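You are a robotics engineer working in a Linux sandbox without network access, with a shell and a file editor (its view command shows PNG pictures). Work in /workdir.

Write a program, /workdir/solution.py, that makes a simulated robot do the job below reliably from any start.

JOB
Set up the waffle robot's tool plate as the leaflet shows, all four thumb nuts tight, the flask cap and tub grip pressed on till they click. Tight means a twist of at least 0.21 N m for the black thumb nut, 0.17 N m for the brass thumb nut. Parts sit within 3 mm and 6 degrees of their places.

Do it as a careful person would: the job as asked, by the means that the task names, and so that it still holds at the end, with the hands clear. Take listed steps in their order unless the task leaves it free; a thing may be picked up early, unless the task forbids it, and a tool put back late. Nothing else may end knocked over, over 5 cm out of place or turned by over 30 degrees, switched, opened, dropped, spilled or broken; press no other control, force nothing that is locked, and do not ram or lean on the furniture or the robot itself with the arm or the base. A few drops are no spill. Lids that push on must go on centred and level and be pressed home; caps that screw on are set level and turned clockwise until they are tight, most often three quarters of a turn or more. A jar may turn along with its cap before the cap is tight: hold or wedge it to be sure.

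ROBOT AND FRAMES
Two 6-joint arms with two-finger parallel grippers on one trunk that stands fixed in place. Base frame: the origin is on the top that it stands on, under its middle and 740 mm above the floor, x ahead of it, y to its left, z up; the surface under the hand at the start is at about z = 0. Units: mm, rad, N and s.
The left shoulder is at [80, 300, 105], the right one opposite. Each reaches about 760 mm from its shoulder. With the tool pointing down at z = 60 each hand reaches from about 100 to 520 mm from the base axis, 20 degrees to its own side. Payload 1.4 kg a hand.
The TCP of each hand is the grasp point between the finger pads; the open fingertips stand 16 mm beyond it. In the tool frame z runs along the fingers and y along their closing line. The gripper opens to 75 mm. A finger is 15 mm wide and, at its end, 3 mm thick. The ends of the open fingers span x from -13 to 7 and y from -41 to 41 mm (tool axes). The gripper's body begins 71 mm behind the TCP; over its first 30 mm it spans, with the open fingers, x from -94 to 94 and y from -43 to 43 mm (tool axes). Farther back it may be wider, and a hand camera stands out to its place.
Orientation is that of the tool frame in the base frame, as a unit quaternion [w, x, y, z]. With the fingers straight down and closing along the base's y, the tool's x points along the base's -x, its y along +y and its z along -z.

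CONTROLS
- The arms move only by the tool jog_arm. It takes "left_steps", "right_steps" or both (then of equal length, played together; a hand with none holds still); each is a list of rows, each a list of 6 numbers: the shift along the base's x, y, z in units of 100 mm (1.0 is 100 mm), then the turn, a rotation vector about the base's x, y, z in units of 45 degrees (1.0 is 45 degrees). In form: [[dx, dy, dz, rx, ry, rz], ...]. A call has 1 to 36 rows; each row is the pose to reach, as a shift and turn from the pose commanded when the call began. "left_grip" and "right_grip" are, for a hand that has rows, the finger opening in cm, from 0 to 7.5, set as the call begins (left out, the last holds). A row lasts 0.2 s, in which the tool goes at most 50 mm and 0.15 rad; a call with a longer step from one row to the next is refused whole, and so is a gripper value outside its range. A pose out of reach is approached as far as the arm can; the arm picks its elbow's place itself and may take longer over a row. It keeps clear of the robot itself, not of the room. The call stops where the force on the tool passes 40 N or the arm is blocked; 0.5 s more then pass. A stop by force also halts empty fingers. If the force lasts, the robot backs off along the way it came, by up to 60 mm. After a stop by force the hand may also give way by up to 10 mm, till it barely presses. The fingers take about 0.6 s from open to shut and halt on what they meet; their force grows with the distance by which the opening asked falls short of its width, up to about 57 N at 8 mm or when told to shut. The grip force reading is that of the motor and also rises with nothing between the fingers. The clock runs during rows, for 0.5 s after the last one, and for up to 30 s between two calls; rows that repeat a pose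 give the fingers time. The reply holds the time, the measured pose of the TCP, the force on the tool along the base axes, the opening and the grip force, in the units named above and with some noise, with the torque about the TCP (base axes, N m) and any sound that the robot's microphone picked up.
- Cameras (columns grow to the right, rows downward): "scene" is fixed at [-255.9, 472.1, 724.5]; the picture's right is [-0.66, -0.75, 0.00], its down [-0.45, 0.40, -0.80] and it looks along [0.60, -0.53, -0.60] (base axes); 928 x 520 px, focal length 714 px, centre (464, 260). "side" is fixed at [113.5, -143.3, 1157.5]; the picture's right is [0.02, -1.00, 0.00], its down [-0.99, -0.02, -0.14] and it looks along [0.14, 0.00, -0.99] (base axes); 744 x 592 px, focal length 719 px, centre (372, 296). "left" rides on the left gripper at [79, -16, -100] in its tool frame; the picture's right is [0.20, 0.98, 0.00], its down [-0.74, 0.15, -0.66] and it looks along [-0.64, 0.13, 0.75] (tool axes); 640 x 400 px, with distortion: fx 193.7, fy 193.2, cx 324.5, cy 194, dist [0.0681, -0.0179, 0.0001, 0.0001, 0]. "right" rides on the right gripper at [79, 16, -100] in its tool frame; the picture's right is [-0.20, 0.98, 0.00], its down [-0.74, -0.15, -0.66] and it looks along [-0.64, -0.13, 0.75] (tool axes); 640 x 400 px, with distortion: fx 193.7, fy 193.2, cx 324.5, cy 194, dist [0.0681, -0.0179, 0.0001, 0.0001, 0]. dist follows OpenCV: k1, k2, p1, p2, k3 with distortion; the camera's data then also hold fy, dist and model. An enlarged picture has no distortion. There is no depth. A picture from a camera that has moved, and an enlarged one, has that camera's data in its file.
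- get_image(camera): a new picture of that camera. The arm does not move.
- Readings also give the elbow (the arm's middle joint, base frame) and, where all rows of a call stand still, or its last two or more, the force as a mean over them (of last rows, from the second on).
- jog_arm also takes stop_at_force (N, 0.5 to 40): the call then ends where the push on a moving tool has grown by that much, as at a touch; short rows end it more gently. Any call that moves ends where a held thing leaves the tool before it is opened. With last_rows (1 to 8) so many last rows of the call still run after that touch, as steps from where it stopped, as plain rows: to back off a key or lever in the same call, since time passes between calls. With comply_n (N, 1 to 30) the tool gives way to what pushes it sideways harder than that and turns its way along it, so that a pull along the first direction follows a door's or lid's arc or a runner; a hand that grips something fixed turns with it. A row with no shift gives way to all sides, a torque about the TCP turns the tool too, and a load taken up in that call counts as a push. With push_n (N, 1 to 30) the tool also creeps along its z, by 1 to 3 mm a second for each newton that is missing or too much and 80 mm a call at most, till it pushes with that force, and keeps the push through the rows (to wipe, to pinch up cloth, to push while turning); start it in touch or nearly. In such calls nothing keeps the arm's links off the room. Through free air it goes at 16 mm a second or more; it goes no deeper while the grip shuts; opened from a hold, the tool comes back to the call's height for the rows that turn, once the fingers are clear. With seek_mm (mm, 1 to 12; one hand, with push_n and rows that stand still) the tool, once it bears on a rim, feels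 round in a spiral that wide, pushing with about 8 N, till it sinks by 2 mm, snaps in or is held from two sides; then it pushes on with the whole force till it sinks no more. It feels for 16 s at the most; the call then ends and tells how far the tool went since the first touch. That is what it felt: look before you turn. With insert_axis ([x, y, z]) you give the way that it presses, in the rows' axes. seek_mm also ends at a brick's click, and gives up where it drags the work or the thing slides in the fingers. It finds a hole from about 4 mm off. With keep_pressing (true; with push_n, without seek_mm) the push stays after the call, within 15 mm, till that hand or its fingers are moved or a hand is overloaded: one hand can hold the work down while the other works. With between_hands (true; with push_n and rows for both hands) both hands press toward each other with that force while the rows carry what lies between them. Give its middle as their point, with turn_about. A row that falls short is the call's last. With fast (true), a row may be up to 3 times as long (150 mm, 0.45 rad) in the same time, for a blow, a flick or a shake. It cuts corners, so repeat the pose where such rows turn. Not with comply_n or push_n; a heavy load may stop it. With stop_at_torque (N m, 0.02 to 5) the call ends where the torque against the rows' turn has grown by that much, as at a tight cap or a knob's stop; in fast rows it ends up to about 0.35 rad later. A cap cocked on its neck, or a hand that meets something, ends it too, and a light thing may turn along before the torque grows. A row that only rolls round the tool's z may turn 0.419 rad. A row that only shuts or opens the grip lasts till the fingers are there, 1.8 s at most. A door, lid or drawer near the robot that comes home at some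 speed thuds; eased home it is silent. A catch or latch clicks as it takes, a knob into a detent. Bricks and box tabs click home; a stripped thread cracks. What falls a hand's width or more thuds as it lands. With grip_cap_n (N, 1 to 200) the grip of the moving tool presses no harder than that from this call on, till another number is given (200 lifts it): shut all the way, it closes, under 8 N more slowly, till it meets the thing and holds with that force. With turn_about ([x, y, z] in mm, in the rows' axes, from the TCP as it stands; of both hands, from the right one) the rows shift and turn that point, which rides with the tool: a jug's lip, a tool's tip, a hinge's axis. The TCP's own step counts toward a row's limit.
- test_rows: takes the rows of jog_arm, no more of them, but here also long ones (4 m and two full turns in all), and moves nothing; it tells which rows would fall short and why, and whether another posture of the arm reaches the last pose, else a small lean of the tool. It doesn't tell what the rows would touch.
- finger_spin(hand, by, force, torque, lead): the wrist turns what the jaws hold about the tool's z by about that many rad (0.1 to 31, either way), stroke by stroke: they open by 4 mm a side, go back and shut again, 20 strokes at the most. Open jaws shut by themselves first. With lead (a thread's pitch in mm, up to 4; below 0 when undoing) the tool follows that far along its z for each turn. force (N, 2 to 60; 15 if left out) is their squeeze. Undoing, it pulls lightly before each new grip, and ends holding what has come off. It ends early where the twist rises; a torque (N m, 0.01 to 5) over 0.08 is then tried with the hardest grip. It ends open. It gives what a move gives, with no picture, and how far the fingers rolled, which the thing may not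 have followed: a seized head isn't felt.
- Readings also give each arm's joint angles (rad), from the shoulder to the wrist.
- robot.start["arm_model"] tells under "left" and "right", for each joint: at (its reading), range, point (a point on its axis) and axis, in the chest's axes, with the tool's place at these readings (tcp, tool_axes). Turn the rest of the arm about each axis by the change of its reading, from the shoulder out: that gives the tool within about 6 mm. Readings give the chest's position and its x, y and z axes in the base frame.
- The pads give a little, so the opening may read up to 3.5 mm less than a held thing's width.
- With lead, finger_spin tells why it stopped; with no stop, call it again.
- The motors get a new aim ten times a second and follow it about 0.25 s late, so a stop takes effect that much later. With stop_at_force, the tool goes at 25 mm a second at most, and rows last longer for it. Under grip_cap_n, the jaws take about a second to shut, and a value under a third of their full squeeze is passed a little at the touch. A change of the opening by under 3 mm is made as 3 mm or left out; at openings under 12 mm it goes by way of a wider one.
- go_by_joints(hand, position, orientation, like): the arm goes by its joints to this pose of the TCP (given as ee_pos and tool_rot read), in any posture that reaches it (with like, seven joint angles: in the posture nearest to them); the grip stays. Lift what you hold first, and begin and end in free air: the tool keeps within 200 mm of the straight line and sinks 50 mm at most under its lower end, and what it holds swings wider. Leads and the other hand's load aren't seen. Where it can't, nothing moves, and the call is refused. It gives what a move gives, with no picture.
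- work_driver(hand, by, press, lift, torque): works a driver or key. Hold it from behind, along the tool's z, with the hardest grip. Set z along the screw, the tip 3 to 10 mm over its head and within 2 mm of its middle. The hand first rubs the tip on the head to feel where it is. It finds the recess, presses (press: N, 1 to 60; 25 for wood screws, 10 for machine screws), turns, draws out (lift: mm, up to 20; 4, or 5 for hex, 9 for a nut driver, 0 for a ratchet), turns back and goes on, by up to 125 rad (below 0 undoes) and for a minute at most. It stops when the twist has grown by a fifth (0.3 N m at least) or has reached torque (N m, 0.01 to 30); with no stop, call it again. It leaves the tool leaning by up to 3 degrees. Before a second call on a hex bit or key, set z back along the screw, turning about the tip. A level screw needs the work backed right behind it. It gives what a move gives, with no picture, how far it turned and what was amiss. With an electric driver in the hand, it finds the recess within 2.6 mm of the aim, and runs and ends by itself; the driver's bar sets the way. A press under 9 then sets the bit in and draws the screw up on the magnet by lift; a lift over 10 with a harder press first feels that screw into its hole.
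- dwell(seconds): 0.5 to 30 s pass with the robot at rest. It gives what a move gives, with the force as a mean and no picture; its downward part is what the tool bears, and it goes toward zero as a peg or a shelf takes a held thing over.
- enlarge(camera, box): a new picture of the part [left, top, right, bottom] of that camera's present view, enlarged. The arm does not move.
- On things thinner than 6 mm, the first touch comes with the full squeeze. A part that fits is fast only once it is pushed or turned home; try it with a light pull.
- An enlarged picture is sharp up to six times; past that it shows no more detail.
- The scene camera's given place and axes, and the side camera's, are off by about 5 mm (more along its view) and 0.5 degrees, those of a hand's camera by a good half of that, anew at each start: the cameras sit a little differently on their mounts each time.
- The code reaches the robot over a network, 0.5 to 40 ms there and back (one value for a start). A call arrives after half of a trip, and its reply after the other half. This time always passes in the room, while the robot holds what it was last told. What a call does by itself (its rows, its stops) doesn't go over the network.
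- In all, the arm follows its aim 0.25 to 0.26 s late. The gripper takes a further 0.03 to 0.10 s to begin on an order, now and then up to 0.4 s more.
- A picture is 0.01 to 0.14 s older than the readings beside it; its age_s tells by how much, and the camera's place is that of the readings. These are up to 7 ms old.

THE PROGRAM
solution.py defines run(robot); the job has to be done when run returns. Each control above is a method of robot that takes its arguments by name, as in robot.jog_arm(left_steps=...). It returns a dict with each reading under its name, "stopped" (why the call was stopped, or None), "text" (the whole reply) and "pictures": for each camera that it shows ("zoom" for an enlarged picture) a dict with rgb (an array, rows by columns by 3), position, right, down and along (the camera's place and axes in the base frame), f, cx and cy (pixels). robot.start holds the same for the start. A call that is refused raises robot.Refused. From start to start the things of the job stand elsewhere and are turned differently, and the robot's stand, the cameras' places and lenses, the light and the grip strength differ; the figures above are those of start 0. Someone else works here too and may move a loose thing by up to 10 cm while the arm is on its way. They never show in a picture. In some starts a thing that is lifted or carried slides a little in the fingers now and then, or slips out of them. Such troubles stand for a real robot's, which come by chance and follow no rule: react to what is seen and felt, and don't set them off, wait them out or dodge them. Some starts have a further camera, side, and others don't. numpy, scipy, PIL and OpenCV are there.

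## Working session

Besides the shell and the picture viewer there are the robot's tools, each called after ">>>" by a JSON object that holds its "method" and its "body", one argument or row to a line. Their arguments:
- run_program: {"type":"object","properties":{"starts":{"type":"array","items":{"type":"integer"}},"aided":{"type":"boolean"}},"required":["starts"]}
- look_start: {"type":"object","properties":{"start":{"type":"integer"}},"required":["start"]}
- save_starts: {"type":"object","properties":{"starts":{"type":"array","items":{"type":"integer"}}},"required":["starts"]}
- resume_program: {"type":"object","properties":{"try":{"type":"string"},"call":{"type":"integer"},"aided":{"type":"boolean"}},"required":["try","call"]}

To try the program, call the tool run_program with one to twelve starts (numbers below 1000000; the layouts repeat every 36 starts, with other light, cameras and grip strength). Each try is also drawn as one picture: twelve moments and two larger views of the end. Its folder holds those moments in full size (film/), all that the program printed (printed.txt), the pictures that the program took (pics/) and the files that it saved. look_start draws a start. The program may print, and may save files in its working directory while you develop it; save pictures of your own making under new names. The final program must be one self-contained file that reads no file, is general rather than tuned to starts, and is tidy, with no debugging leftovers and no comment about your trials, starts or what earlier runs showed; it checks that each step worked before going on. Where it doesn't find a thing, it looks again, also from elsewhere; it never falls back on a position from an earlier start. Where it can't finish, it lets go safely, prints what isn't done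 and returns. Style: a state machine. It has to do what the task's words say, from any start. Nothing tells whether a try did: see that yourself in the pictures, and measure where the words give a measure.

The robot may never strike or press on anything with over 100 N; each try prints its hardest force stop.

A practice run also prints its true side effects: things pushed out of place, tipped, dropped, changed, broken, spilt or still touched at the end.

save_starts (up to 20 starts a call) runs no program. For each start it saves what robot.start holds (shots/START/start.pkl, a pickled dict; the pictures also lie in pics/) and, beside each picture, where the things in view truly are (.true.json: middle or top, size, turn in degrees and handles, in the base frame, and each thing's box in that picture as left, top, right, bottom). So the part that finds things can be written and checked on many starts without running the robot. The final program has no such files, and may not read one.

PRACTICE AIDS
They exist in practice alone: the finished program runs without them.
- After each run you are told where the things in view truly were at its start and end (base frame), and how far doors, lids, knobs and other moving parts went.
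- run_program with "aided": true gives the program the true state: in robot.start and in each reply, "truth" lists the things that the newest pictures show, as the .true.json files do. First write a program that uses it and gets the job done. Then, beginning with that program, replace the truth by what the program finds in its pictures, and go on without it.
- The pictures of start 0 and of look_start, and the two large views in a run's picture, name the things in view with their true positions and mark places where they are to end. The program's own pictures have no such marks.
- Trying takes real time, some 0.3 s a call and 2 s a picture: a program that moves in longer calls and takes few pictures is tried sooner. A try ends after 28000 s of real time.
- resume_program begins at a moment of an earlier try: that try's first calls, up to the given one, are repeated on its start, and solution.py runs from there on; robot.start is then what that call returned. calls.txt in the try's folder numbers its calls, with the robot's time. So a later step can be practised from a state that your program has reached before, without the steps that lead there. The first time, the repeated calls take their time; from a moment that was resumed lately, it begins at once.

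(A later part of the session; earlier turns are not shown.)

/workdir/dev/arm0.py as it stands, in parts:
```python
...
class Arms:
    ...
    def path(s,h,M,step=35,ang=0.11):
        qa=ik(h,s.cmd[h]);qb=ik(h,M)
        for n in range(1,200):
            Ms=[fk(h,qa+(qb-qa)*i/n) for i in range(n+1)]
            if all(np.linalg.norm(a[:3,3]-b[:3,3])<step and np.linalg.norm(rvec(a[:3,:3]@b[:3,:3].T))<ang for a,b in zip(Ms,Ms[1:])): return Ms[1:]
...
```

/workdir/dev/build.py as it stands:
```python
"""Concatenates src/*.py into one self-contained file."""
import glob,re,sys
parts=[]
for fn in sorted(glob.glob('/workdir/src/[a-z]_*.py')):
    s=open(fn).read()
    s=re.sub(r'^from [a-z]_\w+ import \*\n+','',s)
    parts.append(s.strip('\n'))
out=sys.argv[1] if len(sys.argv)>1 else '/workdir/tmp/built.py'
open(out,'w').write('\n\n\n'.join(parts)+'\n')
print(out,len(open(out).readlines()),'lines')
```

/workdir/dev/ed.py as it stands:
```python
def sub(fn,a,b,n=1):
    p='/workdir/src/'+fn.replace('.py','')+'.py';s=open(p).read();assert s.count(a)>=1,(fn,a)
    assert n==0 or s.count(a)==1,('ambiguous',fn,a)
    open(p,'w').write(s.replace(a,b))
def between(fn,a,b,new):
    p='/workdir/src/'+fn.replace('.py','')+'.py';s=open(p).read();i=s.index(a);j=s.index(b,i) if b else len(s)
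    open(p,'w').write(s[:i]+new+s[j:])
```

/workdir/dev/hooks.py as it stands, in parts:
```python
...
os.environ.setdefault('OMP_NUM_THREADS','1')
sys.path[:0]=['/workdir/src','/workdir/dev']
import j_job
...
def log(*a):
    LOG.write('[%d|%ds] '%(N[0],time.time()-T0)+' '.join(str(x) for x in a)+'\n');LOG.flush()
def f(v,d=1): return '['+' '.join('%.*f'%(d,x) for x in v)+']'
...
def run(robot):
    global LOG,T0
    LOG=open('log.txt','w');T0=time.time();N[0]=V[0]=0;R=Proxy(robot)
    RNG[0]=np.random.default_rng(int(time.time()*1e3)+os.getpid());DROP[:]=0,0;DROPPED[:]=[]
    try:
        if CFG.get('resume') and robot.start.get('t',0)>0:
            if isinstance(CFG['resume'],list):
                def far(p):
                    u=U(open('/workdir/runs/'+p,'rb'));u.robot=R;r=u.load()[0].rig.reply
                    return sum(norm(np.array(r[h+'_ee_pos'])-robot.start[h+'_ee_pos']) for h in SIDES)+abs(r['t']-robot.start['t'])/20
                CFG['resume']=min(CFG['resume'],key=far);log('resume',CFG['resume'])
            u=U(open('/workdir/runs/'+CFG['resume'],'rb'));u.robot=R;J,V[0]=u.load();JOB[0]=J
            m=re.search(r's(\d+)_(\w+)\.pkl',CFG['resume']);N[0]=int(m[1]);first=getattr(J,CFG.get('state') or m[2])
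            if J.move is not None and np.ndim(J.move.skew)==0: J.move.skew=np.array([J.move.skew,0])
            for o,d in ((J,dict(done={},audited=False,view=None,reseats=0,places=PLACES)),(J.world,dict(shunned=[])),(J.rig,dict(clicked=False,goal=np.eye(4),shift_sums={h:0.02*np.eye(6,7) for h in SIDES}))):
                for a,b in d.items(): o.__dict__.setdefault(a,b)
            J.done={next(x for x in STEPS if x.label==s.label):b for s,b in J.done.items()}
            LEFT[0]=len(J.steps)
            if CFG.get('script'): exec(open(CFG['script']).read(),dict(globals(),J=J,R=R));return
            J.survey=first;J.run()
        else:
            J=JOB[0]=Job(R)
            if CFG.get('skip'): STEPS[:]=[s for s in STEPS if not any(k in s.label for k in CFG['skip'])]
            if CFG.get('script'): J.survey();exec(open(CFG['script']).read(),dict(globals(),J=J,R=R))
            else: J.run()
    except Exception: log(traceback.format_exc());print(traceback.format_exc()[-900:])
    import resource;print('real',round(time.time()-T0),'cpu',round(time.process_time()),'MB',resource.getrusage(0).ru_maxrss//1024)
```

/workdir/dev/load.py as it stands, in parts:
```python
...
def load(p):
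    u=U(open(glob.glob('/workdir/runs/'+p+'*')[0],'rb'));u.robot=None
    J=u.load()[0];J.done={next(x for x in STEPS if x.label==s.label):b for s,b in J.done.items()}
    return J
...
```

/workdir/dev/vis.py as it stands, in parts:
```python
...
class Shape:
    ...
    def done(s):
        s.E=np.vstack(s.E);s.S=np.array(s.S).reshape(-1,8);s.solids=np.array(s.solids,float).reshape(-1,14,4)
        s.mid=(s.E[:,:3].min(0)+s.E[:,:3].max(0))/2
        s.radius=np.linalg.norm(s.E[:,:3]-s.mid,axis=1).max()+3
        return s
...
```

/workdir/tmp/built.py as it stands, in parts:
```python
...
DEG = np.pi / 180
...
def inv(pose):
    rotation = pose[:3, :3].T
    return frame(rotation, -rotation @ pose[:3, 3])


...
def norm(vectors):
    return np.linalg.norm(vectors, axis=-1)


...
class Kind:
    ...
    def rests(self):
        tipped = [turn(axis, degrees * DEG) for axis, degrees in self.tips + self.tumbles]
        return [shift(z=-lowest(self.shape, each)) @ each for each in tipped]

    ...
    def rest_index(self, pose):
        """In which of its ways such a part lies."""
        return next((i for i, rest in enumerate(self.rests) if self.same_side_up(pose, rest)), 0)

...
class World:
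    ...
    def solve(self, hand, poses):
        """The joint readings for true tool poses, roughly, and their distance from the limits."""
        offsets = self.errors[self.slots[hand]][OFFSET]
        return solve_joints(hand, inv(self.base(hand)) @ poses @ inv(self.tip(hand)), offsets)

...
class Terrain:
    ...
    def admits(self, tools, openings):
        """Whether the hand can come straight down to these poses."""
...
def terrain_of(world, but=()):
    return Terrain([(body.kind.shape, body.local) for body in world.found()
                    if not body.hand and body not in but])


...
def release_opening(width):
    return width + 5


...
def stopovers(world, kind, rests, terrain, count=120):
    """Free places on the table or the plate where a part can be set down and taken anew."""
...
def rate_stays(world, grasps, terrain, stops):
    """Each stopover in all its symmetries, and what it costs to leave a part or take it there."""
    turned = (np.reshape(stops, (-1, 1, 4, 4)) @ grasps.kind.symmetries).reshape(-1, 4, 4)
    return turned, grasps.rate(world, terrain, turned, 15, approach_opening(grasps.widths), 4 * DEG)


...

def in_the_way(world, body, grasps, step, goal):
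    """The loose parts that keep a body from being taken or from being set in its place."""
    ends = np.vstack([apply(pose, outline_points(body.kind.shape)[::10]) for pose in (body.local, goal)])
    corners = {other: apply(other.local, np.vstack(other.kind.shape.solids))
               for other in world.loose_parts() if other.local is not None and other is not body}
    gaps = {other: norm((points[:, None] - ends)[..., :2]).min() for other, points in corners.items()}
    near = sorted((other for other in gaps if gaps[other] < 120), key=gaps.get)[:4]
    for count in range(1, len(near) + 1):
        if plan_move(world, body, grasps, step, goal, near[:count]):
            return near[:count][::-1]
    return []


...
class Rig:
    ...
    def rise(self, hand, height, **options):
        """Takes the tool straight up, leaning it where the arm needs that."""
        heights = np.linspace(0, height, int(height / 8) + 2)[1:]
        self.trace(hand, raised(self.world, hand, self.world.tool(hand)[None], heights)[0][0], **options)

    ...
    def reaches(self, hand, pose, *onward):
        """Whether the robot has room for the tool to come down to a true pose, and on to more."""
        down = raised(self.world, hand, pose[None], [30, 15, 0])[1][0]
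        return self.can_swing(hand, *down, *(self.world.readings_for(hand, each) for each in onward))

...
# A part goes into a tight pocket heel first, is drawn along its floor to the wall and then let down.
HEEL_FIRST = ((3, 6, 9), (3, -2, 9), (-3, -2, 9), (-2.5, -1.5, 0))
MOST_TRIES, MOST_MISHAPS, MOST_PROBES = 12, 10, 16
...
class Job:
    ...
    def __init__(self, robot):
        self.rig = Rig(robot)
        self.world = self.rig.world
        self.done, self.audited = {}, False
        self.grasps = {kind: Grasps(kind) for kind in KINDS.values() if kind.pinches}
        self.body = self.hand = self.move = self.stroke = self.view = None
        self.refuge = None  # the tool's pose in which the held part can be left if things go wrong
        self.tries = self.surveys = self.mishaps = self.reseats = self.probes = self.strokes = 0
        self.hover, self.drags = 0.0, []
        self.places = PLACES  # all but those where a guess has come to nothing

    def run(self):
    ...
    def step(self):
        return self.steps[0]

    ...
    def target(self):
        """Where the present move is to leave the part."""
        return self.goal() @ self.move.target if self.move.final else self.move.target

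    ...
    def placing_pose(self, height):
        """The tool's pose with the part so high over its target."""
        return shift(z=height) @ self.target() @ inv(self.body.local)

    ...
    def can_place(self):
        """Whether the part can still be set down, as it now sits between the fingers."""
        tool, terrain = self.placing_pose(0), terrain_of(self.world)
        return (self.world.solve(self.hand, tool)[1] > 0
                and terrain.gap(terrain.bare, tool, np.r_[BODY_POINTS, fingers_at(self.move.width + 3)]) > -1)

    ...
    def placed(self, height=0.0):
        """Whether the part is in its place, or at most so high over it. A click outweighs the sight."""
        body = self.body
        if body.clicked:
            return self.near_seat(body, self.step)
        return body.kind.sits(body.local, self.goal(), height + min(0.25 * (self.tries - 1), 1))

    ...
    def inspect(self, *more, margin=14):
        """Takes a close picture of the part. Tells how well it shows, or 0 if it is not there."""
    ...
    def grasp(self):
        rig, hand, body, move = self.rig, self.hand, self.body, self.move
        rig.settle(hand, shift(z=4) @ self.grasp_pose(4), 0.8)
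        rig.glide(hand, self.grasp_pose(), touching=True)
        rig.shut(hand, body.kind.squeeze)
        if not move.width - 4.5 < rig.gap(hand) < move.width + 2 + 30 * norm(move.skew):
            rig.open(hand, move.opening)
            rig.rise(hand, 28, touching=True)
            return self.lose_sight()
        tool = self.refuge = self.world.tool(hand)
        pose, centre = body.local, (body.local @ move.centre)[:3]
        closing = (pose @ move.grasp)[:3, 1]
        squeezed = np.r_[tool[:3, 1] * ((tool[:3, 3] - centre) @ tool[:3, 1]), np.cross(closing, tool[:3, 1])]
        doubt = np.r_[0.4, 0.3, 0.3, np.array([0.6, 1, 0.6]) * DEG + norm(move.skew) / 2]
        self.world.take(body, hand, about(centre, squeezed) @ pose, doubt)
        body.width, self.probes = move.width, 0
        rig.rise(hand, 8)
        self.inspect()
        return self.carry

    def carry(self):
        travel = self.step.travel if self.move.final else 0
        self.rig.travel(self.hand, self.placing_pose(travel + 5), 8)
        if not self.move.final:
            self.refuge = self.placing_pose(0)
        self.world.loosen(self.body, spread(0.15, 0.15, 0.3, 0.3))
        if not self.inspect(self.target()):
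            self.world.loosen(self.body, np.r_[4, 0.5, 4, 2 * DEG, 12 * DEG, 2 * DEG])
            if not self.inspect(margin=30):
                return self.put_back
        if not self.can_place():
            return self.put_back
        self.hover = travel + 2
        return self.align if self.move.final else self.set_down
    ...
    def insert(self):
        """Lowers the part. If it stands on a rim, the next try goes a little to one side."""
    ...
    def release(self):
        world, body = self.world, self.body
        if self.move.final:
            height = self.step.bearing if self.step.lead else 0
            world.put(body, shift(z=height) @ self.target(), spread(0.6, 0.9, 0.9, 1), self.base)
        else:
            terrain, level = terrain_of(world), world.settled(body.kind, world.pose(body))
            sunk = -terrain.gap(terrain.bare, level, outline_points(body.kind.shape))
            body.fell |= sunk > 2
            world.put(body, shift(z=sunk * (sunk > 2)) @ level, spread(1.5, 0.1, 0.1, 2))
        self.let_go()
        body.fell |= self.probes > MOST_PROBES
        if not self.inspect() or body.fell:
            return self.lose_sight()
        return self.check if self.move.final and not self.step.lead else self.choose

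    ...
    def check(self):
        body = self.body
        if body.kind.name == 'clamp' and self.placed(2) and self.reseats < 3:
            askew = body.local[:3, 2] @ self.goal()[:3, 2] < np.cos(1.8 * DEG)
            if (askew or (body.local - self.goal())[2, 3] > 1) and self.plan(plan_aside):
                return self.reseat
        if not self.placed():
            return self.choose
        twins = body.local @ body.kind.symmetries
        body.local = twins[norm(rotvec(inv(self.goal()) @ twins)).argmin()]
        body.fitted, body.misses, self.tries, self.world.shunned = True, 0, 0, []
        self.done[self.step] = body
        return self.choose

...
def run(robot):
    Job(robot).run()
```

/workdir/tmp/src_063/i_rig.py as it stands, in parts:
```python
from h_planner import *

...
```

```bash
cd /workdir && cat > tmp/e72.py <<'EOF'
import sys; sys.path.insert(0,'/workdir/dev')
from ed import *
sub('h_planner', '''def in_the_way(world, body, grasps, step, goal):
''', '''def rests_for(world, body, grasps, planned):
    """The planned stopover of a held body, then the best others for the way it sits in the fingers."""
    yield planned
    kind, terrain = body.kind, terrain_of(world)
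    stops = np.array(list(stopovers(world, kind, [kind.rests[kind.rest_index(planned)]], terrain)))
    turned, takes = rate_stays(world, grasps, terrain, stops)
    tools = turned @ inv(body.local)
    good = terrain.admits(tools, np.full(len(tools), release_opening(body.width)))
    good &= world.solve(body.hand, tools)[1] > 4 * DEG
    costs = np.where(good, takes.min((1, 2)) + norm((turned - planned)[:, :2, 3]) / 100, np.inf)
    yield from (turned[i] for i in np.argsort(costs)[:12] if np.isfinite(costs[i]))


def in_the_way(world, body, grasps, step, goal):
''')
sub('j_job', '''        rig.rise(hand, 8)
        self.inspect()
        return self.carry

    def carry(self):
        travel = self.step.travel if self.move.final else 0
        self.rig.travel(self.hand, self.placing_pose(travel + 5), 8)
        if not self.move.final:
            self.refuge = self.placing_pose(0)
''', '''        rig.rise(hand, 8)
        self.inspect()
        return self.carry if move.final else self.find_rest

    def find_rest(self):
        """Settles on a stopover that the arm can reach with the part as it has come to sit in the grip."""
        for self.move.target in rests_for(self.world, self.body, self.grasps[self.body.kind], self.target()):
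            if self.can_place() and self.rig.reaches(self.hand, self.placing_pose(0)):
                return self.carry
        return self.put_back

    def carry(self):
        travel = self.step.travel if self.move.final else 0
        self.rig.travel(self.hand, self.placing_pose(travel + 5), 8)
        if not self.move.final:
            self.refuge = self.placing_pose(0)
''')
sub('j_job','HEEL_FIRST = ((3, 6, 9), (3, -2, 9), (-3, -2, 9), (-2.5, -1.5, 0))','HEEL_FIRST = ((3, 6, 9), (3, -2, 9), (-4.5, -1.5, 9), (-4, -1.5, 0), (-3, -2.5, -1))')
sub('j_job','height + min(0.25 * (self.tries - 1), 1))','height + np.clip(0.25 * (self.settings - 1), 0, 1))')
sub('j_job','''        self.tries = self.surveys = self.mishaps = self.reseats = self.probes = self.strokes = 0
''','''        self.tries = self.settings = self.probes = self.strokes = 0  # all within the present step
        self.surveys = self.mishaps = self.reseats = 0
''')
sub('j_job','''            height = self.step.bearing if self.step.lead else 0
''','''            self.settings += 1
            height = self.step.bearing if self.step.lead else 0
''')
sub('j_job','''        body.fitted, body.misses, self.tries, self.world.shunned = True, 0, 0, []
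''','''        body.fitted, body.misses = True, 0
        self.tries, self.settings, self.world.shunned = 0, 0, []
''')
EOF
python3 tmp/e72.py && python3 dev/build.py && awk 'length>110' tmp/built.py; grep -n "doubted" src/*.py
cat > tmp/rep.py <<'EOF'
first=[J.choose]
J.survey=lambda: J.choose
J.audited=True
J.finish=lambda: None
for k in range(3):
    J.run()
    if J.steps: break
    log('REPEAT')
    for st in [s for s in J.done if s.part=='skewer']:
        b=J.done.pop(st);b.fitted,b.doubted=False,True
EOF
echo '{"keep":0,"pics":0,"skip":["tub","flask","brass","brush","pull","clamp"],"script":"/workdir/tmp/rep.py"}' > dev/cfg.json
sed -i "s/dict(done={},audited=False/dict(settings=0,done={},audited=False/" dev/hooks.py
```

```text
/workdir/tmp/built.py 3076 lines
src/f_world.py:38:    doubted: bool = False  # it seems to be in its place, but what lies on it says otherwise
src/f_world.py:193:        body.fell = body.clicked = body.doubted = False
src/j_job.py:247:            if self.placed() and self.body.clicked == self.step.clicks and not self.body.doubted:
src/j_job.py:509:            skewer.fitted, skewer.doubted = False, True
```

>>> {"method": "run_program", "body": {
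  "starts": [189,225,190,191,194,185,220,219]
}}

```text
start 189: the program ran to its end; ended at 62 s after 64 calls; force stops 0; side effects: none; picture: runs/064_start189/film.png
truly, at the start (base frame, mm): fork dock middle [228.0, 81.0, 6.0], turned -77.0 degrees; flask holder middle [403.0, 116.0, 18.0], turned -76.0 degrees; tub cradle middle [290.0, -370.0, 8.0], turned -81.0 degrees; fork body middle [368.0, 201.0, 23.0], turned 2.0 degrees; fork skewer middle [59.0, 180.0, 6.0], turned 106.0 degrees; fork skewer middle [403.0, 336.0, 6.0], turned -36.0 degrees; fork clamp middle [452.0, 213.0, 8.0], turned 178.0 degrees; small flask middle [436.0, -305.0, 46.0], turned -171.0 degrees; small batter tub middle [170.0, -504.0, 23.0], turned -54.0 degrees; corded pull block middle [488.0, -394.0, 16.0], turned 163.0 degrees; oil brush middle [359.0, -525.0, 36.0], turned 19.0 degrees; black thumb nut middle [434.0, -14.0, 8.0], turned -15.0 degrees; black thumb nut middle [159.0, -198.0, 8.0], turned 169.0 degrees; black thumb nut middle [464.0, -223.0, 8.0], turned -155.0 degrees; brass thumb nut middle [449.0, -478.0, 8.0], turned -119.0 degrees; flask cap middle [449.0, -96.0, 9.0], turned 4.0 degrees
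truly, at the end (base frame, mm): fork dock middle [228.0, 81.0, 6.0], turned -77.0 degrees; flask holder middle [403.0, 116.0, 18.0], turned -76.0 degrees; tub cradle middle [290.0, -370.0, 8.0], turned -81.0 degrees; fork body middle [368.0, 201.0, 23.0], turned 2.0 degrees; fork skewer middle [59.0, 180.0, 6.0], turned 106.0 degrees; fork skewer middle [403.0, 336.0, 6.0], turned -36.0 degrees; fork clamp middle [452.0, 213.0, 8.0], turned 178.0 degrees; small flask middle [436.0, -305.0, 46.0], turned -171.0 degrees; small batter tub middle [170.0, -504.0, 23.0], turned -54.0 degrees; corded pull block middle [488.0, -394.0, 16.0], turned 163.0 degrees; oil brush middle [359.0, -525.0, 36.0], turned 19.0 degrees; black thumb nut middle [434.0, -14.0, 8.0], turned -15.0 degrees; black thumb nut middle [159.0, -198.0, 8.0], turned 169.0 degrees; black thumb nut middle [464.0, -223.0, 8.0], turned -155.0 degrees; brass thumb nut middle [449.0, -478.0, 8.0], turned -119.0 degrees; flask cap middle [449.0, -96.0, 9.0], turned 4.0 degrees
Traceback (most recent call last):
  File "/workdir/dev/hooks.py", line 150, in run
    if CFG.get('script'): J.survey();exec(open(CFG['script']).read(),dict(globals(),J=J,R=R))
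                                     ~~~~^^^^^^^^^^^^^^^^^^^^^^^^^^^^^^^^^^^^^^^^^^^^^^^^^^^^
  File "<string>", line 6, in <module>
  File "/workdir/src/j_job.py", line 41, in run
    state = state()
  File "/workdir/dev/hooks.py", line 120, in outer
    return state(J,*a)
  File "/workdir/dev/hooks.py", line 98, in state
    with open('s%04d_%s.pkl'%(N[0],name),'wb') as o: P(o).dump((J,V[0])) if name in CFG.get('save',['choose','press','lose_load','search','put_back','back_off']) else None
                                                     ~~~~~~~~~^^^^^^^^^^
_pickle.PicklingError: Can't pickle <function <lambda> at 0x7f1278a03c40>: attribute lookup <lambda> on hooks failed

real 134 cpu 23 MB 279

start 225: the program ran to its end; ended at 62 s after 64 calls; force stops 0; side effects: none; picture: runs/064_start225/film.png
truly, at the start (base frame, mm): fork dock middle [228.0, 81.0, 6.0], turned -77.0 degrees; flask holder middle [403.0, 116.0, 18.0], turned -76.0 degrees; tub cradle middle [290.0, -370.0, 8.0], turned -81.0 degrees; fork body middle [368.0, 201.0, 23.0], turned 2.0 degrees; fork skewer middle [59.0, 180.0, 6.0], turned 106.0 degrees; fork skewer middle [403.0, 336.0, 6.0], turned -36.0 degrees; fork clamp middle [452.0, 213.0, 8.0], turned 178.0 degrees; small flask middle [436.0, -305.0, 46.0], turned -171.0 degrees; small batter tub middle [170.0, -504.0, 23.0], turned -54.0 degrees; corded pull block middle [488.0, -394.0, 16.0], turned 163.0 degrees; oil brush middle [359.0, -525.0, 36.0], turned 19.0 degrees; black thumb nut middle [434.0, -14.0, 8.0], turned -15.0 degrees; black thumb nut middle [159.0, -198.0, 8.0], turned 169.0 degrees; black thumb nut middle [464.0, -223.0, 8.0], turned -155.0 degrees; brass thumb nut middle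 [449.0, -478.0, 8.0], turned -119.0 degrees; flask cap middle [449.0, -96.0, 9.0], turned 4.0 degrees
truly, at the end (base frame, mm): fork dock middle [228.0, 81.0, 6.0], turned -77.0 degrees; flask holder middle [403.0, 116.0, 18.0], turned -76.0 degrees; tub cradle middle [290.0, -370.0, 8.0], turned -81.0 degrees; fork body middle [368.0, 201.0, 23.0], turned 2.0 degrees; fork skewer middle [59.0, 180.0, 6.0], turned 106.0 degrees; fork skewer middle [403.0, 336.0, 6.0], turned -36.0 degrees; fork clamp middle [452.0, 213.0, 8.0], turned 178.0 degrees; small flask middle [436.0, -305.0, 46.0], turned -171.0 degrees; small batter tub middle [170.0, -504.0, 23.0], turned -54.0 degrees; corded pull block middle [488.0, -394.0, 16.0], turned 163.0 degrees; oil brush middle [359.0, -525.0, 36.0], turned 19.0 degrees; black thumb nut middle [434.0, -14.0, 8.0], turned -15.0 degrees; black thumb nut middle [159.0, -198.0, 8.0], turned 169.0 degrees; black thumb nut middle [464.0, -223.0, 8.0], turned -155.0 degrees; brass thumb nut middle [449.0, -478.0, 8.0], turned -119.0 degrees; flask cap middle [449.0, -96.0, 9.0], turned 4.0 degrees
Traceback (most recent call last):
  File "/workdir/dev/hooks.py", line 150, in run
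    if CFG.get('script'): J.survey();exec(open(CFG['script']).read(),dict(globals(),J=J,R=R))
                                     ~~~~^^^^^^^^^^^^^^^^^^^^^^^^^^^^^^^^^^^^^^^^^^^^^^^^^^^^
  File "<string>", line 6, in <module>
  File "/workdir/src/j_job.py", line 41, in run
    state = state()
  File "/workdir/dev/hooks.py", line 120, in outer
    return state(J,*a)
  File "/workdir/dev/hooks.py", line 98, in state
    with open('s%04d_%s.pkl'%(N[0],name),'wb') as o: P(o).dump((J,V[0])) if name in CFG.get('save',['choose','press','lose_load','search','put_back','back_off']) else None
                                                     ~~~~~~~~~^^^^^^^^^^
_pickle.PicklingError: Can't pickle <function <lambda> at 0x7fa84923ba60>: attribute lookup <lambda> on hooks failed

real 136 cpu 23 MB 275

start 190: the program ran to its end; ended at 61 s after 67 calls; force stops 0; side effects: none; picture: runs/064_start190/film.png
truly, at the start (base frame, mm): fork dock middle [279.0, 61.0, 6.0], turned -90.0 degrees; flask holder middle [329.0, 182.0, 18.0], turned 9.0 degrees; tub cradle middle [347.0, -408.0, 8.0], turned -93.0 degrees; fork body middle [111.0, 157.0, 23.0], turned 75.0 degrees; fork skewer middle [413.0, 118.0, 6.0], turned -2.0 degrees; fork skewer middle [183.0, 157.0, 6.0], turned -171.0 degrees; fork clamp middle [346.0, 321.0, 8.0], turned 116.0 degrees; small flask middle [481.0, -575.0, 46.0], turned 167.0 degrees; small batter tub middle [300.0, -630.0, 23.0], turned -35.0 degrees; corded pull block middle [506.0, -364.0, 16.0], turned -67.0 degrees; oil brush middle [447.0, -84.0, 36.0], turned -106.0 degrees; black thumb nut middle [448.0, -20.0, 8.0], turned -18.0 degrees; black thumb nut middle [132.0, -1.0, 8.0], turned 134.0 degrees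; black thumb nut middle [486.0, 86.0, 8.0], turned 74.0 degrees; brass thumb nut middle [148.0, -65.0, 8.0], turned -108.0 degrees; flask cap middle [476.0, -282.0, 9.0], turned -128.0 degrees
truly, at the end (base frame, mm): fork dock middle [279.0, 61.0, 6.0], turned -90.0 degrees; flask holder middle [329.0, 182.0, 18.0], turned 9.0 degrees; tub cradle middle [347.0, -408.0, 8.0], turned -93.0 degrees; fork body middle [111.0, 157.0, 23.0], turned 75.0 degrees; fork skewer middle [413.0, 118.0, 6.0], turned -2.0 degrees; fork skewer middle [183.0, 157.0, 6.0], turned -171.0 degrees; fork clamp middle [346.0, 321.0, 8.0], turned 116.0 degrees; small flask middle [481.0, -575.0, 46.0], turned 167.0 degrees; small batter tub middle [300.0, -630.0, 23.0], turned -35.0 degrees; corded pull block middle [506.0, -364.0, 16.0], turned -67.0 degrees; oil brush middle [447.0, -84.0, 36.0], turned -106.0 degrees; black thumb nut middle [448.0, -20.0, 8.0], turned -18.0 degrees; black thumb nut middle [132.0, -1.0, 8.0], turned 134.0 degrees; black thumb nut middle [486.0, 86.0, 8.0], turned 74.0 degrees; brass thumb nut middle [148.0, -65.0, 8.0], turned -108.0 degrees; flask cap middle [476.0, -282.0, 9.0], turned -128.0 degrees
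Traceback (most recent call last):
  File "/workdir/dev/hooks.py", line 150, in run
    if CFG.get('script'): J.survey();exec(open(CFG['script']).read(),dict(globals(),J=J,R=R))
                                     ~~~~^^^^^^^^^^^^^^^^^^^^^^^^^^^^^^^^^^^^^^^^^^^^^^^^^^^^
  File "<string>", line 6, in <module>
  File "/workdir/src/j_job.py", line 41, in run
    state = state()
  File "/workdir/dev/hooks.py", line 120, in outer
    return state(J,*a)
  File "/workdir/dev/hooks.py", line 98, in state
    with open('s%04d_%s.pkl'%(N[0],name),'wb') as o: P(o).dump((J,V[0])) if name in CFG.get('save',['choose','press','lose_load','search','put_back','back_off']) else None
                                                     ~~~~~~~~~^^^^^^^^^^
_pickle.PicklingError: Can't pickle <function <lambda> at 0x7f5db783ba60>: attribute lookup <lambda> on hooks failed

real 135 cpu 22 MB 333

start 191: the program ran to its end; ended at 70 s after 72 calls; force stops 0; side effects: none; picture: runs/064_start191/film.png
truly, at the start (base frame, mm): fork dock middle [263.0, 68.0, 6.0], turned -90.0 degrees; flask holder middle [407.0, 94.0, 18.0], turned -101.0 degrees; tub cradle middle [304.0, -377.0, 8.0], turned -103.0 degrees; fork body middle [163.0, 167.0, 23.0], turned 50.0 degrees; fork skewer middle [506.0, 176.0, 6.0], turned -92.0 degrees; fork skewer middle [331.0, 189.0, 6.0], turned 93.0 degrees; fork clamp middle [173.0, -42.0, 8.0], turned -128.0 degrees; small flask middle [306.0, -473.0, 46.0], turned -94.0 degrees; small batter tub middle [225.0, -515.0, 23.0], turned -169.0 degrees; corded pull block middle [559.0, -480.0, 16.0], turned -143.0 degrees; oil brush middle [452.0, -493.0, 36.0], turned -80.0 degrees; black thumb nut middle [169.0, -184.0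, 8.0], turned -75.0 degrees; black thumb nut middle [432.0, -133.0, 8.0], turned 80.0 degrees; black thumb nut middle [513.0, 14.0, 8.0], turned -45.0 degrees; brass thumb nut middle [473.0, -319.0, 8.0], turned 159.0 degrees; flask cap middle [444.0, -245.0, 9.0], turned 34.0 degrees
truly, at the end (base frame, mm): fork dock middle [263.0, 68.0, 6.0], turned -90.0 degrees; flask holder middle [407.0, 94.0, 18.0], turned -101.0 degrees; tub cradle middle [304.0, -377.0, 8.0], turned -103.0 degrees; fork body middle [163.0, 167.0, 23.0], turned 50.0 degrees; fork skewer middle [506.0, 176.0, 6.0], turned -92.0 degrees; fork skewer middle [331.0, 189.0, 6.0], turned 93.0 degrees; fork clamp middle [173.0, -42.0, 8.0], turned -128.0 degrees; small flask middle [306.0, -473.0, 46.0], turned -94.0 degrees; small batter tub middle [225.0, -515.0, 23.0], turned -169.0 degrees; corded pull block middle [559.0, -480.0, 16.0], turned -143.0 degrees; oil brush middle [452.0, -493.0, 36.0], turned -80.0 degrees; black thumb nut middle [169.0, -184.0, 8.0], turned -75.0 degrees; black thumb nut middle [432.0, -133.0, 8.0], turned 80.0 degrees; black thumb nut middle [513.0, 14.0, 8.0], turned -45.0 degrees; brass thumb nut middle [473.0, -319.0, 8.0], turned 159.0 degrees; flask cap middle [444.0, -245.0, 9.0], turned 34.0 degrees
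Traceback (most recent call last):
  File "/workdir/dev/hooks.py", line 150, in run
    if CFG.get('script'): J.survey();exec(open(CFG['script']).read(),dict(globals(),J=J,R=R))
                                     ~~~~^^^^^^^^^^^^^^^^^^^^^^^^^^^^^^^^^^^^^^^^^^^^^^^^^^^^
  File "<string>", line 6, in <module>
  File "/workdir/src/j_job.py", line 41, in run
    state = state()
  File "/workdir/dev/hooks.py", line 120, in outer
    return state(J,*a)
  File "/workdir/dev/hooks.py", line 98, in state
    with open('s%04d_%s.pkl'%(N[0],name),'wb') as o: P(o).dump((J,V[0])) if name in CFG.get('save',['choose','press','lose_load','search','put_back','back_off']) else None
                                                     ~~~~~~~~~^^^^^^^^^^
_pickle.PicklingError: Can't pickle <function <lambda> at 0x7f6a4b703c40>: attribute lookup <lambda> on hooks failed

real 161 cpu 30 MB 296

start 194: the program ran to its end; ended at 56 s after 56 calls; force stops 0; side effects: none; picture: runs/064_start194/film.png
truly, at the start (base frame, mm): fork dock middle [277.0, 218.0, 6.0], turned -70.0 degrees; flask holder middle [428.0, 209.0, 18.0], turned -76.0 degrees; tub cradle middle [262.0, -278.0, 8.0], turned -92.0 degrees; fork body middle [213.0, 338.0, 23.0], turned 24.0 degrees; fork skewer middle [490.0, -46.0, 6.0], turned -147.0 degrees; fork skewer middle [566.0, 287.0, 6.0], turned -116.0 degrees; fork clamp middle [136.0, 140.0, 8.0], turned 26.0 degrees; small flask middle [437.0, -170.0, 46.0], turned -60.0 degrees; small batter tub middle [357.0, -500.0, 23.0], turned 104.0 degrees; corded pull block middle [416.0, -340.0, 16.0], turned -141.0 degrees; oil brush middle [577.0, -340.0, 36.0], turned 80.0 degrees; black thumb nut middle [441.0, 132.0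, 8.0], turned -178.0 degrees; black thumb nut middle [198.0, 69.0, 8.0], turned -176.0 degrees; black thumb nut middle [443.0, 77.0, 8.0], turned 84.0 degrees; brass thumb nut middle [192.0, -126.0, 8.0], turned 84.0 degrees; flask cap middle [89.0, -92.0, 9.0], turned 40.0 degrees
truly, at the end (base frame, mm): fork dock middle [277.0, 218.0, 6.0], turned -70.0 degrees; flask holder middle [428.0, 209.0, 18.0], turned -76.0 degrees; tub cradle middle [262.0, -278.0, 8.0], turned -92.0 degrees; fork body middle [213.0, 338.0, 23.0], turned 24.0 degrees; fork skewer middle [490.0, -46.0, 6.0], turned -147.0 degrees; fork skewer middle [566.0, 287.0, 6.0], turned -116.0 degrees; fork clamp middle [136.0, 140.0, 8.0], turned 26.0 degrees; small flask middle [437.0, -170.0, 46.0], turned -60.0 degrees; small batter tub middle [357.0, -500.0, 23.0], turned 104.0 degrees; corded pull block middle [416.0, -340.0, 16.0], turned -141.0 degrees; oil brush middle [577.0, -340.0, 36.0], turned 80.0 degrees; black thumb nut middle [441.0, 132.0, 8.0], turned -178.0 degrees; black thumb nut middle [198.0, 69.0, 8.0], turned -176.0 degrees; black thumb nut middle [443.0, 77.0, 8.0], turned 84.0 degrees; brass thumb nut middle [192.0, -126.0, 8.0], turned 84.0 degrees; flask cap middle [89.0, -92.0, 9.0], turned 40.0 degrees
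Traceback (most recent call last):
  File "/workdir/dev/hooks.py", line 150, in run
    if CFG.get('script'): J.survey();exec(open(CFG['script']).read(),dict(globals(),J=J,R=R))
                                     ~~~~^^^^^^^^^^^^^^^^^^^^^^^^^^^^^^^^^^^^^^^^^^^^^^^^^^^^
  File "<string>", line 6, in <module>
  File "/workdir/src/j_job.py", line 41, in run
    state = state()
  File "/workdir/dev/hooks.py", line 120, in outer
    return state(J,*a)
  File "/workdir/dev/hooks.py", line 98, in state
    with open('s%04d_%s.pkl'%(N[0],name),'wb') as o: P(o).dump((J,V[0])) if name in CFG.get('save',['choose','press','lose_load','search','put_back','back_off']) else None
                                                     ~~~~~~~~~^^^^^^^^^^
_pickle.PicklingError: Can't pickle <function <lambda> at 0x7f9a0f503c40>: attribute lookup <lambda> on hooks failed

real 125 cpu 19 MB 270

start 185: the program ran to its end; ended at 60 s after 56 calls; force stops 0; side effects: none; picture: runs/064_start185/film.png
truly, at the start (base frame, mm): fork dock middle [268.0, 108.0, 6.0], turned 99.0 degrees; flask holder middle [420.0, 73.0, 18.0], turned -60.0 degrees; tub cradle middle [207.0, -397.0, 8.0], turned -89.0 degrees; fork body middle [242.0, 208.0, 23.0], turned -24.0 degrees; fork skewer middle [517.0, 196.0, 6.0], turned -74.0 degrees; fork skewer middle [219.0, 302.0, 6.0], turned 54.0 degrees; fork clamp middle [453.0, 309.0, 8.0], turned 15.0 degrees; small flask middle [592.0, -467.0, 46.0], turned -80.0 degrees; small batter tub middle [197.0, -511.0, 23.0], turned -101.0 degrees; corded pull block middle [389.0, -394.0, 16.0], turned 131.0 degrees; oil brush middle [473.0, -555.0, 36.0], turned -79.0 degrees; black thumb nut middle [483.0, -177.0,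 8.0], turned -155.0 degrees; black thumb nut middle [192.0, -55.0, 8.0], turned 79.0 degrees; black thumb nut middle [516.0, -56.0, 8.0], turned -64.0 degrees; brass thumb nut middle [466.0, -291.0, 8.0], turned -12.0 degrees; flask cap middle [138.0, -138.0, 9.0], turned 47.0 degrees
truly, at the end (base frame, mm): fork dock middle [268.0, 108.0, 6.0], turned 99.0 degrees; flask holder middle [420.0, 73.0, 18.0], turned -60.0 degrees; tub cradle middle [207.0, -397.0, 8.0], turned -89.0 degrees; fork body middle [242.0, 208.0, 23.0], turned -24.0 degrees; fork skewer middle [517.0, 196.0, 6.0], turned -74.0 degrees; fork skewer middle [219.0, 302.0, 6.0], turned 54.0 degrees; fork clamp middle [453.0, 309.0, 8.0], turned 15.0 degrees; small flask middle [592.0, -467.0, 46.0], turned -80.0 degrees; small batter tub middle [197.0, -511.0, 23.0], turned -101.0 degrees; corded pull block middle [389.0, -394.0, 16.0], turned 131.0 degrees; oil brush middle [473.0, -555.0, 36.0], turned -79.0 degrees; black thumb nut middle [483.0, -177.0, 8.0], turned -155.0 degrees; black thumb nut middle [192.0, -55.0, 8.0], turned 79.0 degrees; black thumb nut middle [516.0, -56.0, 8.0], turned -64.0 degrees; brass thumb nut middle [466.0, -291.0, 8.0], turned -12.0 degrees; flask cap middle [138.0, -138.0, 9.0], turned 47.0 degrees
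Traceback (most recent call last):
  File "/workdir/dev/hooks.py", line 150, in run
    if CFG.get('script'): J.survey();exec(open(CFG['script']).read(),dict(globals(),J=J,R=R))
                                     ~~~~^^^^^^^^^^^^^^^^^^^^^^^^^^^^^^^^^^^^^^^^^^^^^^^^^^^^
  File "<string>", line 6, in <module>
  File "/workdir/src/j_job.py", line 41, in run
    state = state()
  File "/workdir/dev/hooks.py", line 120, in outer
    return state(J,*a)
  File "/workdir/dev/hooks.py", line 98, in state
    with open('s%04d_%s.pkl'%(N[0],name),'wb') as o: P(o).dump((J,V[0])) if name in CFG.get('save',['choose','press','lose_load','search','put_back','back_off']) else None
                                                     ~~~~~~~~~^^^^^^^^^^
_pickle.PicklingError: Can't pickle <function <lambda> at 0x7f1315d76d40>: attribute lookup <lambda> on hooks failed

real 137 cpu 21 MB 287

start 220: the program ran to its end; ended at 60 s after 56 calls; force stops 0; side effects: none; picture: runs/064_start220/film.png
truly, at the start (base frame, mm): fork dock middle [141.0, -98.0, 6.0], turned -60.0 degrees; flask holder middle [311.0, 176.0, 18.0], turned -105.0 degrees; tub cradle middle [323.0, -575.0, 8.0], turned 154.0 degrees; fork body middle [107.0, 85.0, 23.0], turned -145.0 degrees; fork skewer middle [557.0, 66.0, 6.0], turned -46.0 degrees; fork skewer middle [460.0, 213.0, 6.0], turned -75.0 degrees; fork clamp middle [291.0, 71.0, 8.0], turned -97.0 degrees; small flask middle [387.0, -720.0, 46.0], turned -158.0 degrees; small batter tub middle [174.0, -575.0, 23.0], turned 28.0 degrees; corded pull block middle [614.0, -548.0, 16.0], turned 67.0 degrees; oil brush middle [455.0, -313.0, 36.0], turned 162.0 degrees; black thumb nut middle [451.0, 41.0, 8.0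], turned 82.0 degrees; black thumb nut middle [443.0, -402.0, 8.0], turned -68.0 degrees; black thumb nut middle [513.0, -441.0, 8.0], turned -133.0 degrees; brass thumb nut middle [536.0, -200.0, 8.0], turned 86.0 degrees; flask cap middle [454.0, -136.0, 9.0], turned 67.0 degrees
truly, at the end (base frame, mm): fork dock middle [141.0, -98.0, 6.0], turned -60.0 degrees; flask holder middle [311.0, 176.0, 18.0], turned -105.0 degrees; tub cradle middle [323.0, -575.0, 8.0], turned 154.0 degrees; fork body middle [107.0, 85.0, 23.0], turned -145.0 degrees; fork skewer middle [557.0, 66.0, 6.0], turned -46.0 degrees; fork skewer middle [460.0, 213.0, 6.0], turned -75.0 degrees; fork clamp middle [291.0, 71.0, 8.0], turned -97.0 degrees; small flask middle [387.0, -720.0, 46.0], turned -158.0 degrees; small batter tub middle [174.0, -575.0, 23.0], turned 28.0 degrees; corded pull block middle [614.0, -548.0, 16.0], turned 67.0 degrees; oil brush middle [455.0, -313.0, 36.0], turned 162.0 degrees; black thumb nut middle [451.0, 41.0, 8.0], turned 82.0 degrees; black thumb nut middle [443.0, -402.0, 8.0], turned -68.0 degrees; black thumb nut middle [513.0, -441.0, 8.0], turned -133.0 degrees; brass thumb nut middle [536.0, -200.0, 8.0], turned 86.0 degrees; flask cap middle [454.0, -136.0, 9.0], turned 67.0 degrees
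Traceback (most recent call last):
  File "/workdir/dev/hooks.py", line 150, in run
    if CFG.get('script'): J.survey();exec(open(CFG['script']).read(),dict(globals(),J=J,R=R))
                                     ~~~~^^^^^^^^^^^^^^^^^^^^^^^^^^^^^^^^^^^^^^^^^^^^^^^^^^^^
  File "<string>", line 6, in <module>
  File "/workdir/src/j_job.py", line 41, in run
    state = state()
  File "/workdir/dev/hooks.py", line 120, in outer
    return state(J,*a)
  File "/workdir/dev/hooks.py", line 98, in state
    with open('s%04d_%s.pkl'%(N[0],name),'wb') as o: P(o).dump((J,V[0])) if name in CFG.get('save',['choose','press','lose_load','search','put_back','back_off']) else None
                                                     ~~~~~~~~~^^^^^^^^^^
_pickle.PicklingError: Can't pickle <function <lambda> at 0x7f9ff6534900>: attribute lookup <lambda> on hooks failed

real 142 cpu 23 MB 297

start 219: the program ran to its end; ended at 66 s after 64 calls; force stops 0; side effects: none; picture: runs/064_start219/film.png
truly, at the start (base frame, mm): fork dock middle [220.0, 61.0, 6.0], turned -52.0 degrees; flask holder middle [401.0, 70.0, 18.0], turned 50.0 degrees; tub cradle middle [294.0, -371.0, 8.0], turned -101.0 degrees; fork body middle [236.0, 192.0, 23.0], turned -65.0 degrees; fork skewer middle [491.0, 171.0, 6.0], turned -84.0 degrees; fork skewer middle [228.0, 362.0, 6.0], turned -14.0 degrees; fork clamp middle [377.0, 239.0, 8.0], turned 94.0 degrees; small flask middle [444.0, -579.0, 46.0], turned -15.0 degrees; small batter tub middle [234.0, -464.0, 23.0], turned -88.0 degrees; corded pull block middle [404.0, -483.0, 16.0], turned 0.0 degrees; oil brush middle [239.0, -568.0, 36.0], turned 76.0 degrees; black thumb nut middle [538.0, -17.0, 8.0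], turned 177.0 degrees; black thumb nut middle [497.0, -224.0, 8.0], turned 151.0 degrees; black thumb nut middle [431.0, -82.0, 8.0], turned -126.0 degrees; brass thumb nut middle [543.0, -85.0, 8.0], turned 127.0 degrees; flask cap middle [434.0, -144.0, 9.0], turned -103.0 degrees
truly, at the end (base frame, mm): fork dock middle [220.0, 61.0, 6.0], turned -52.0 degrees; flask holder middle [401.0, 70.0, 18.0], turned 50.0 degrees; tub cradle middle [294.0, -371.0, 8.0], turned -101.0 degrees; fork body middle [236.0, 192.0, 23.0], turned -65.0 degrees; fork skewer middle [491.0, 171.0, 6.0], turned -84.0 degrees; fork skewer middle [228.0, 362.0, 6.0], turned -14.0 degrees; fork clamp middle [377.0, 239.0, 8.0], turned 94.0 degrees; small flask middle [444.0, -579.0, 46.0], turned -15.0 degrees; small batter tub middle [234.0, -464.0, 23.0], turned -88.0 degrees; corded pull block middle [404.0, -483.0, 16.0], turned 0.0 degrees; oil brush middle [239.0, -568.0, 36.0], turned 76.0 degrees; black thumb nut middle [538.0, -17.0, 8.0], turned 177.0 degrees; black thumb nut middle [497.0, -224.0, 8.0], turned 151.0 degrees; black thumb nut middle [431.0, -82.0, 8.0], turned -126.0 degrees; brass thumb nut middle [543.0, -85.0, 8.0], turned 127.0 degrees; flask cap middle [434.0, -144.0, 9.0], turned -103.0 degrees
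Traceback (most recent call last):
  File "/workdir/dev/hooks.py", line 150, in run
    if CFG.get('script'): J.survey();exec(open(CFG['script']).read(),dict(globals(),J=J,R=R))
                                     ~~~~^^^^^^^^^^^^^^^^^^^^^^^^^^^^^^^^^^^^^^^^^^^^^^^^^^^^
  File "<string>", line 6, in <module>
  File "/workdir/src/j_job.py", line 41, in run
    state = state()
  File "/workdir/dev/hooks.py", line 120, in outer
    return state(J,*a)
  File "/workdir/dev/hooks.py", line 98, in state
    with open('s%04d_%s.pkl'%(N[0],name),'wb') as o: P(o).dump((J,V[0])) if name in CFG.get('save',['choose','press','lose_load','search','put_back','back_off']) else None
                                                     ~~~~~~~~~^^^^^^^^^^
_pickle.PicklingError: Can't pickle <function <lambda> at 0x7f9c58f3ba60>: attribute lookup <lambda> on hooks failed

real 148 cpu 27 MB 291
```

```bash
cd /workdir && cat > tmp/rep.py <<'EOF'
_survey=Job.survey
Job.finish=lambda J: None
J.audited=True
for k in range(3):
    def once(J):
        Job.survey=_survey;return J.choose
    Job.survey=once
    J.run()
    if J.steps: break
    log('REPEAT')
    for st in [s for s in J.done if s.part=='skewer']:
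        b=J.done.pop(st);b.fitted,b.doubted=False,True
EOF
python3 - <<'EOF'
import sys; sys.path[:0]=['/workdir/src','/workdir/dev']
from load import *
J=load('063_start189/s0413_back_off');J.settings=0
import time;t=time.time()
r=list(rests_for(J.world,J.body,J.grasps[J.body.kind],J.target()));print(len(r),time.time()-t)
for J.move.target in r: print(f(J.target()[:3,3],0),J.can_place(),f(J.world.solve('right',J.placing_pose(0))[0]/DEG,0))
EOF
```

```text
1 0.4910144805908203
[264 110 0] False [85 61 -36 -9 -42 69]
```

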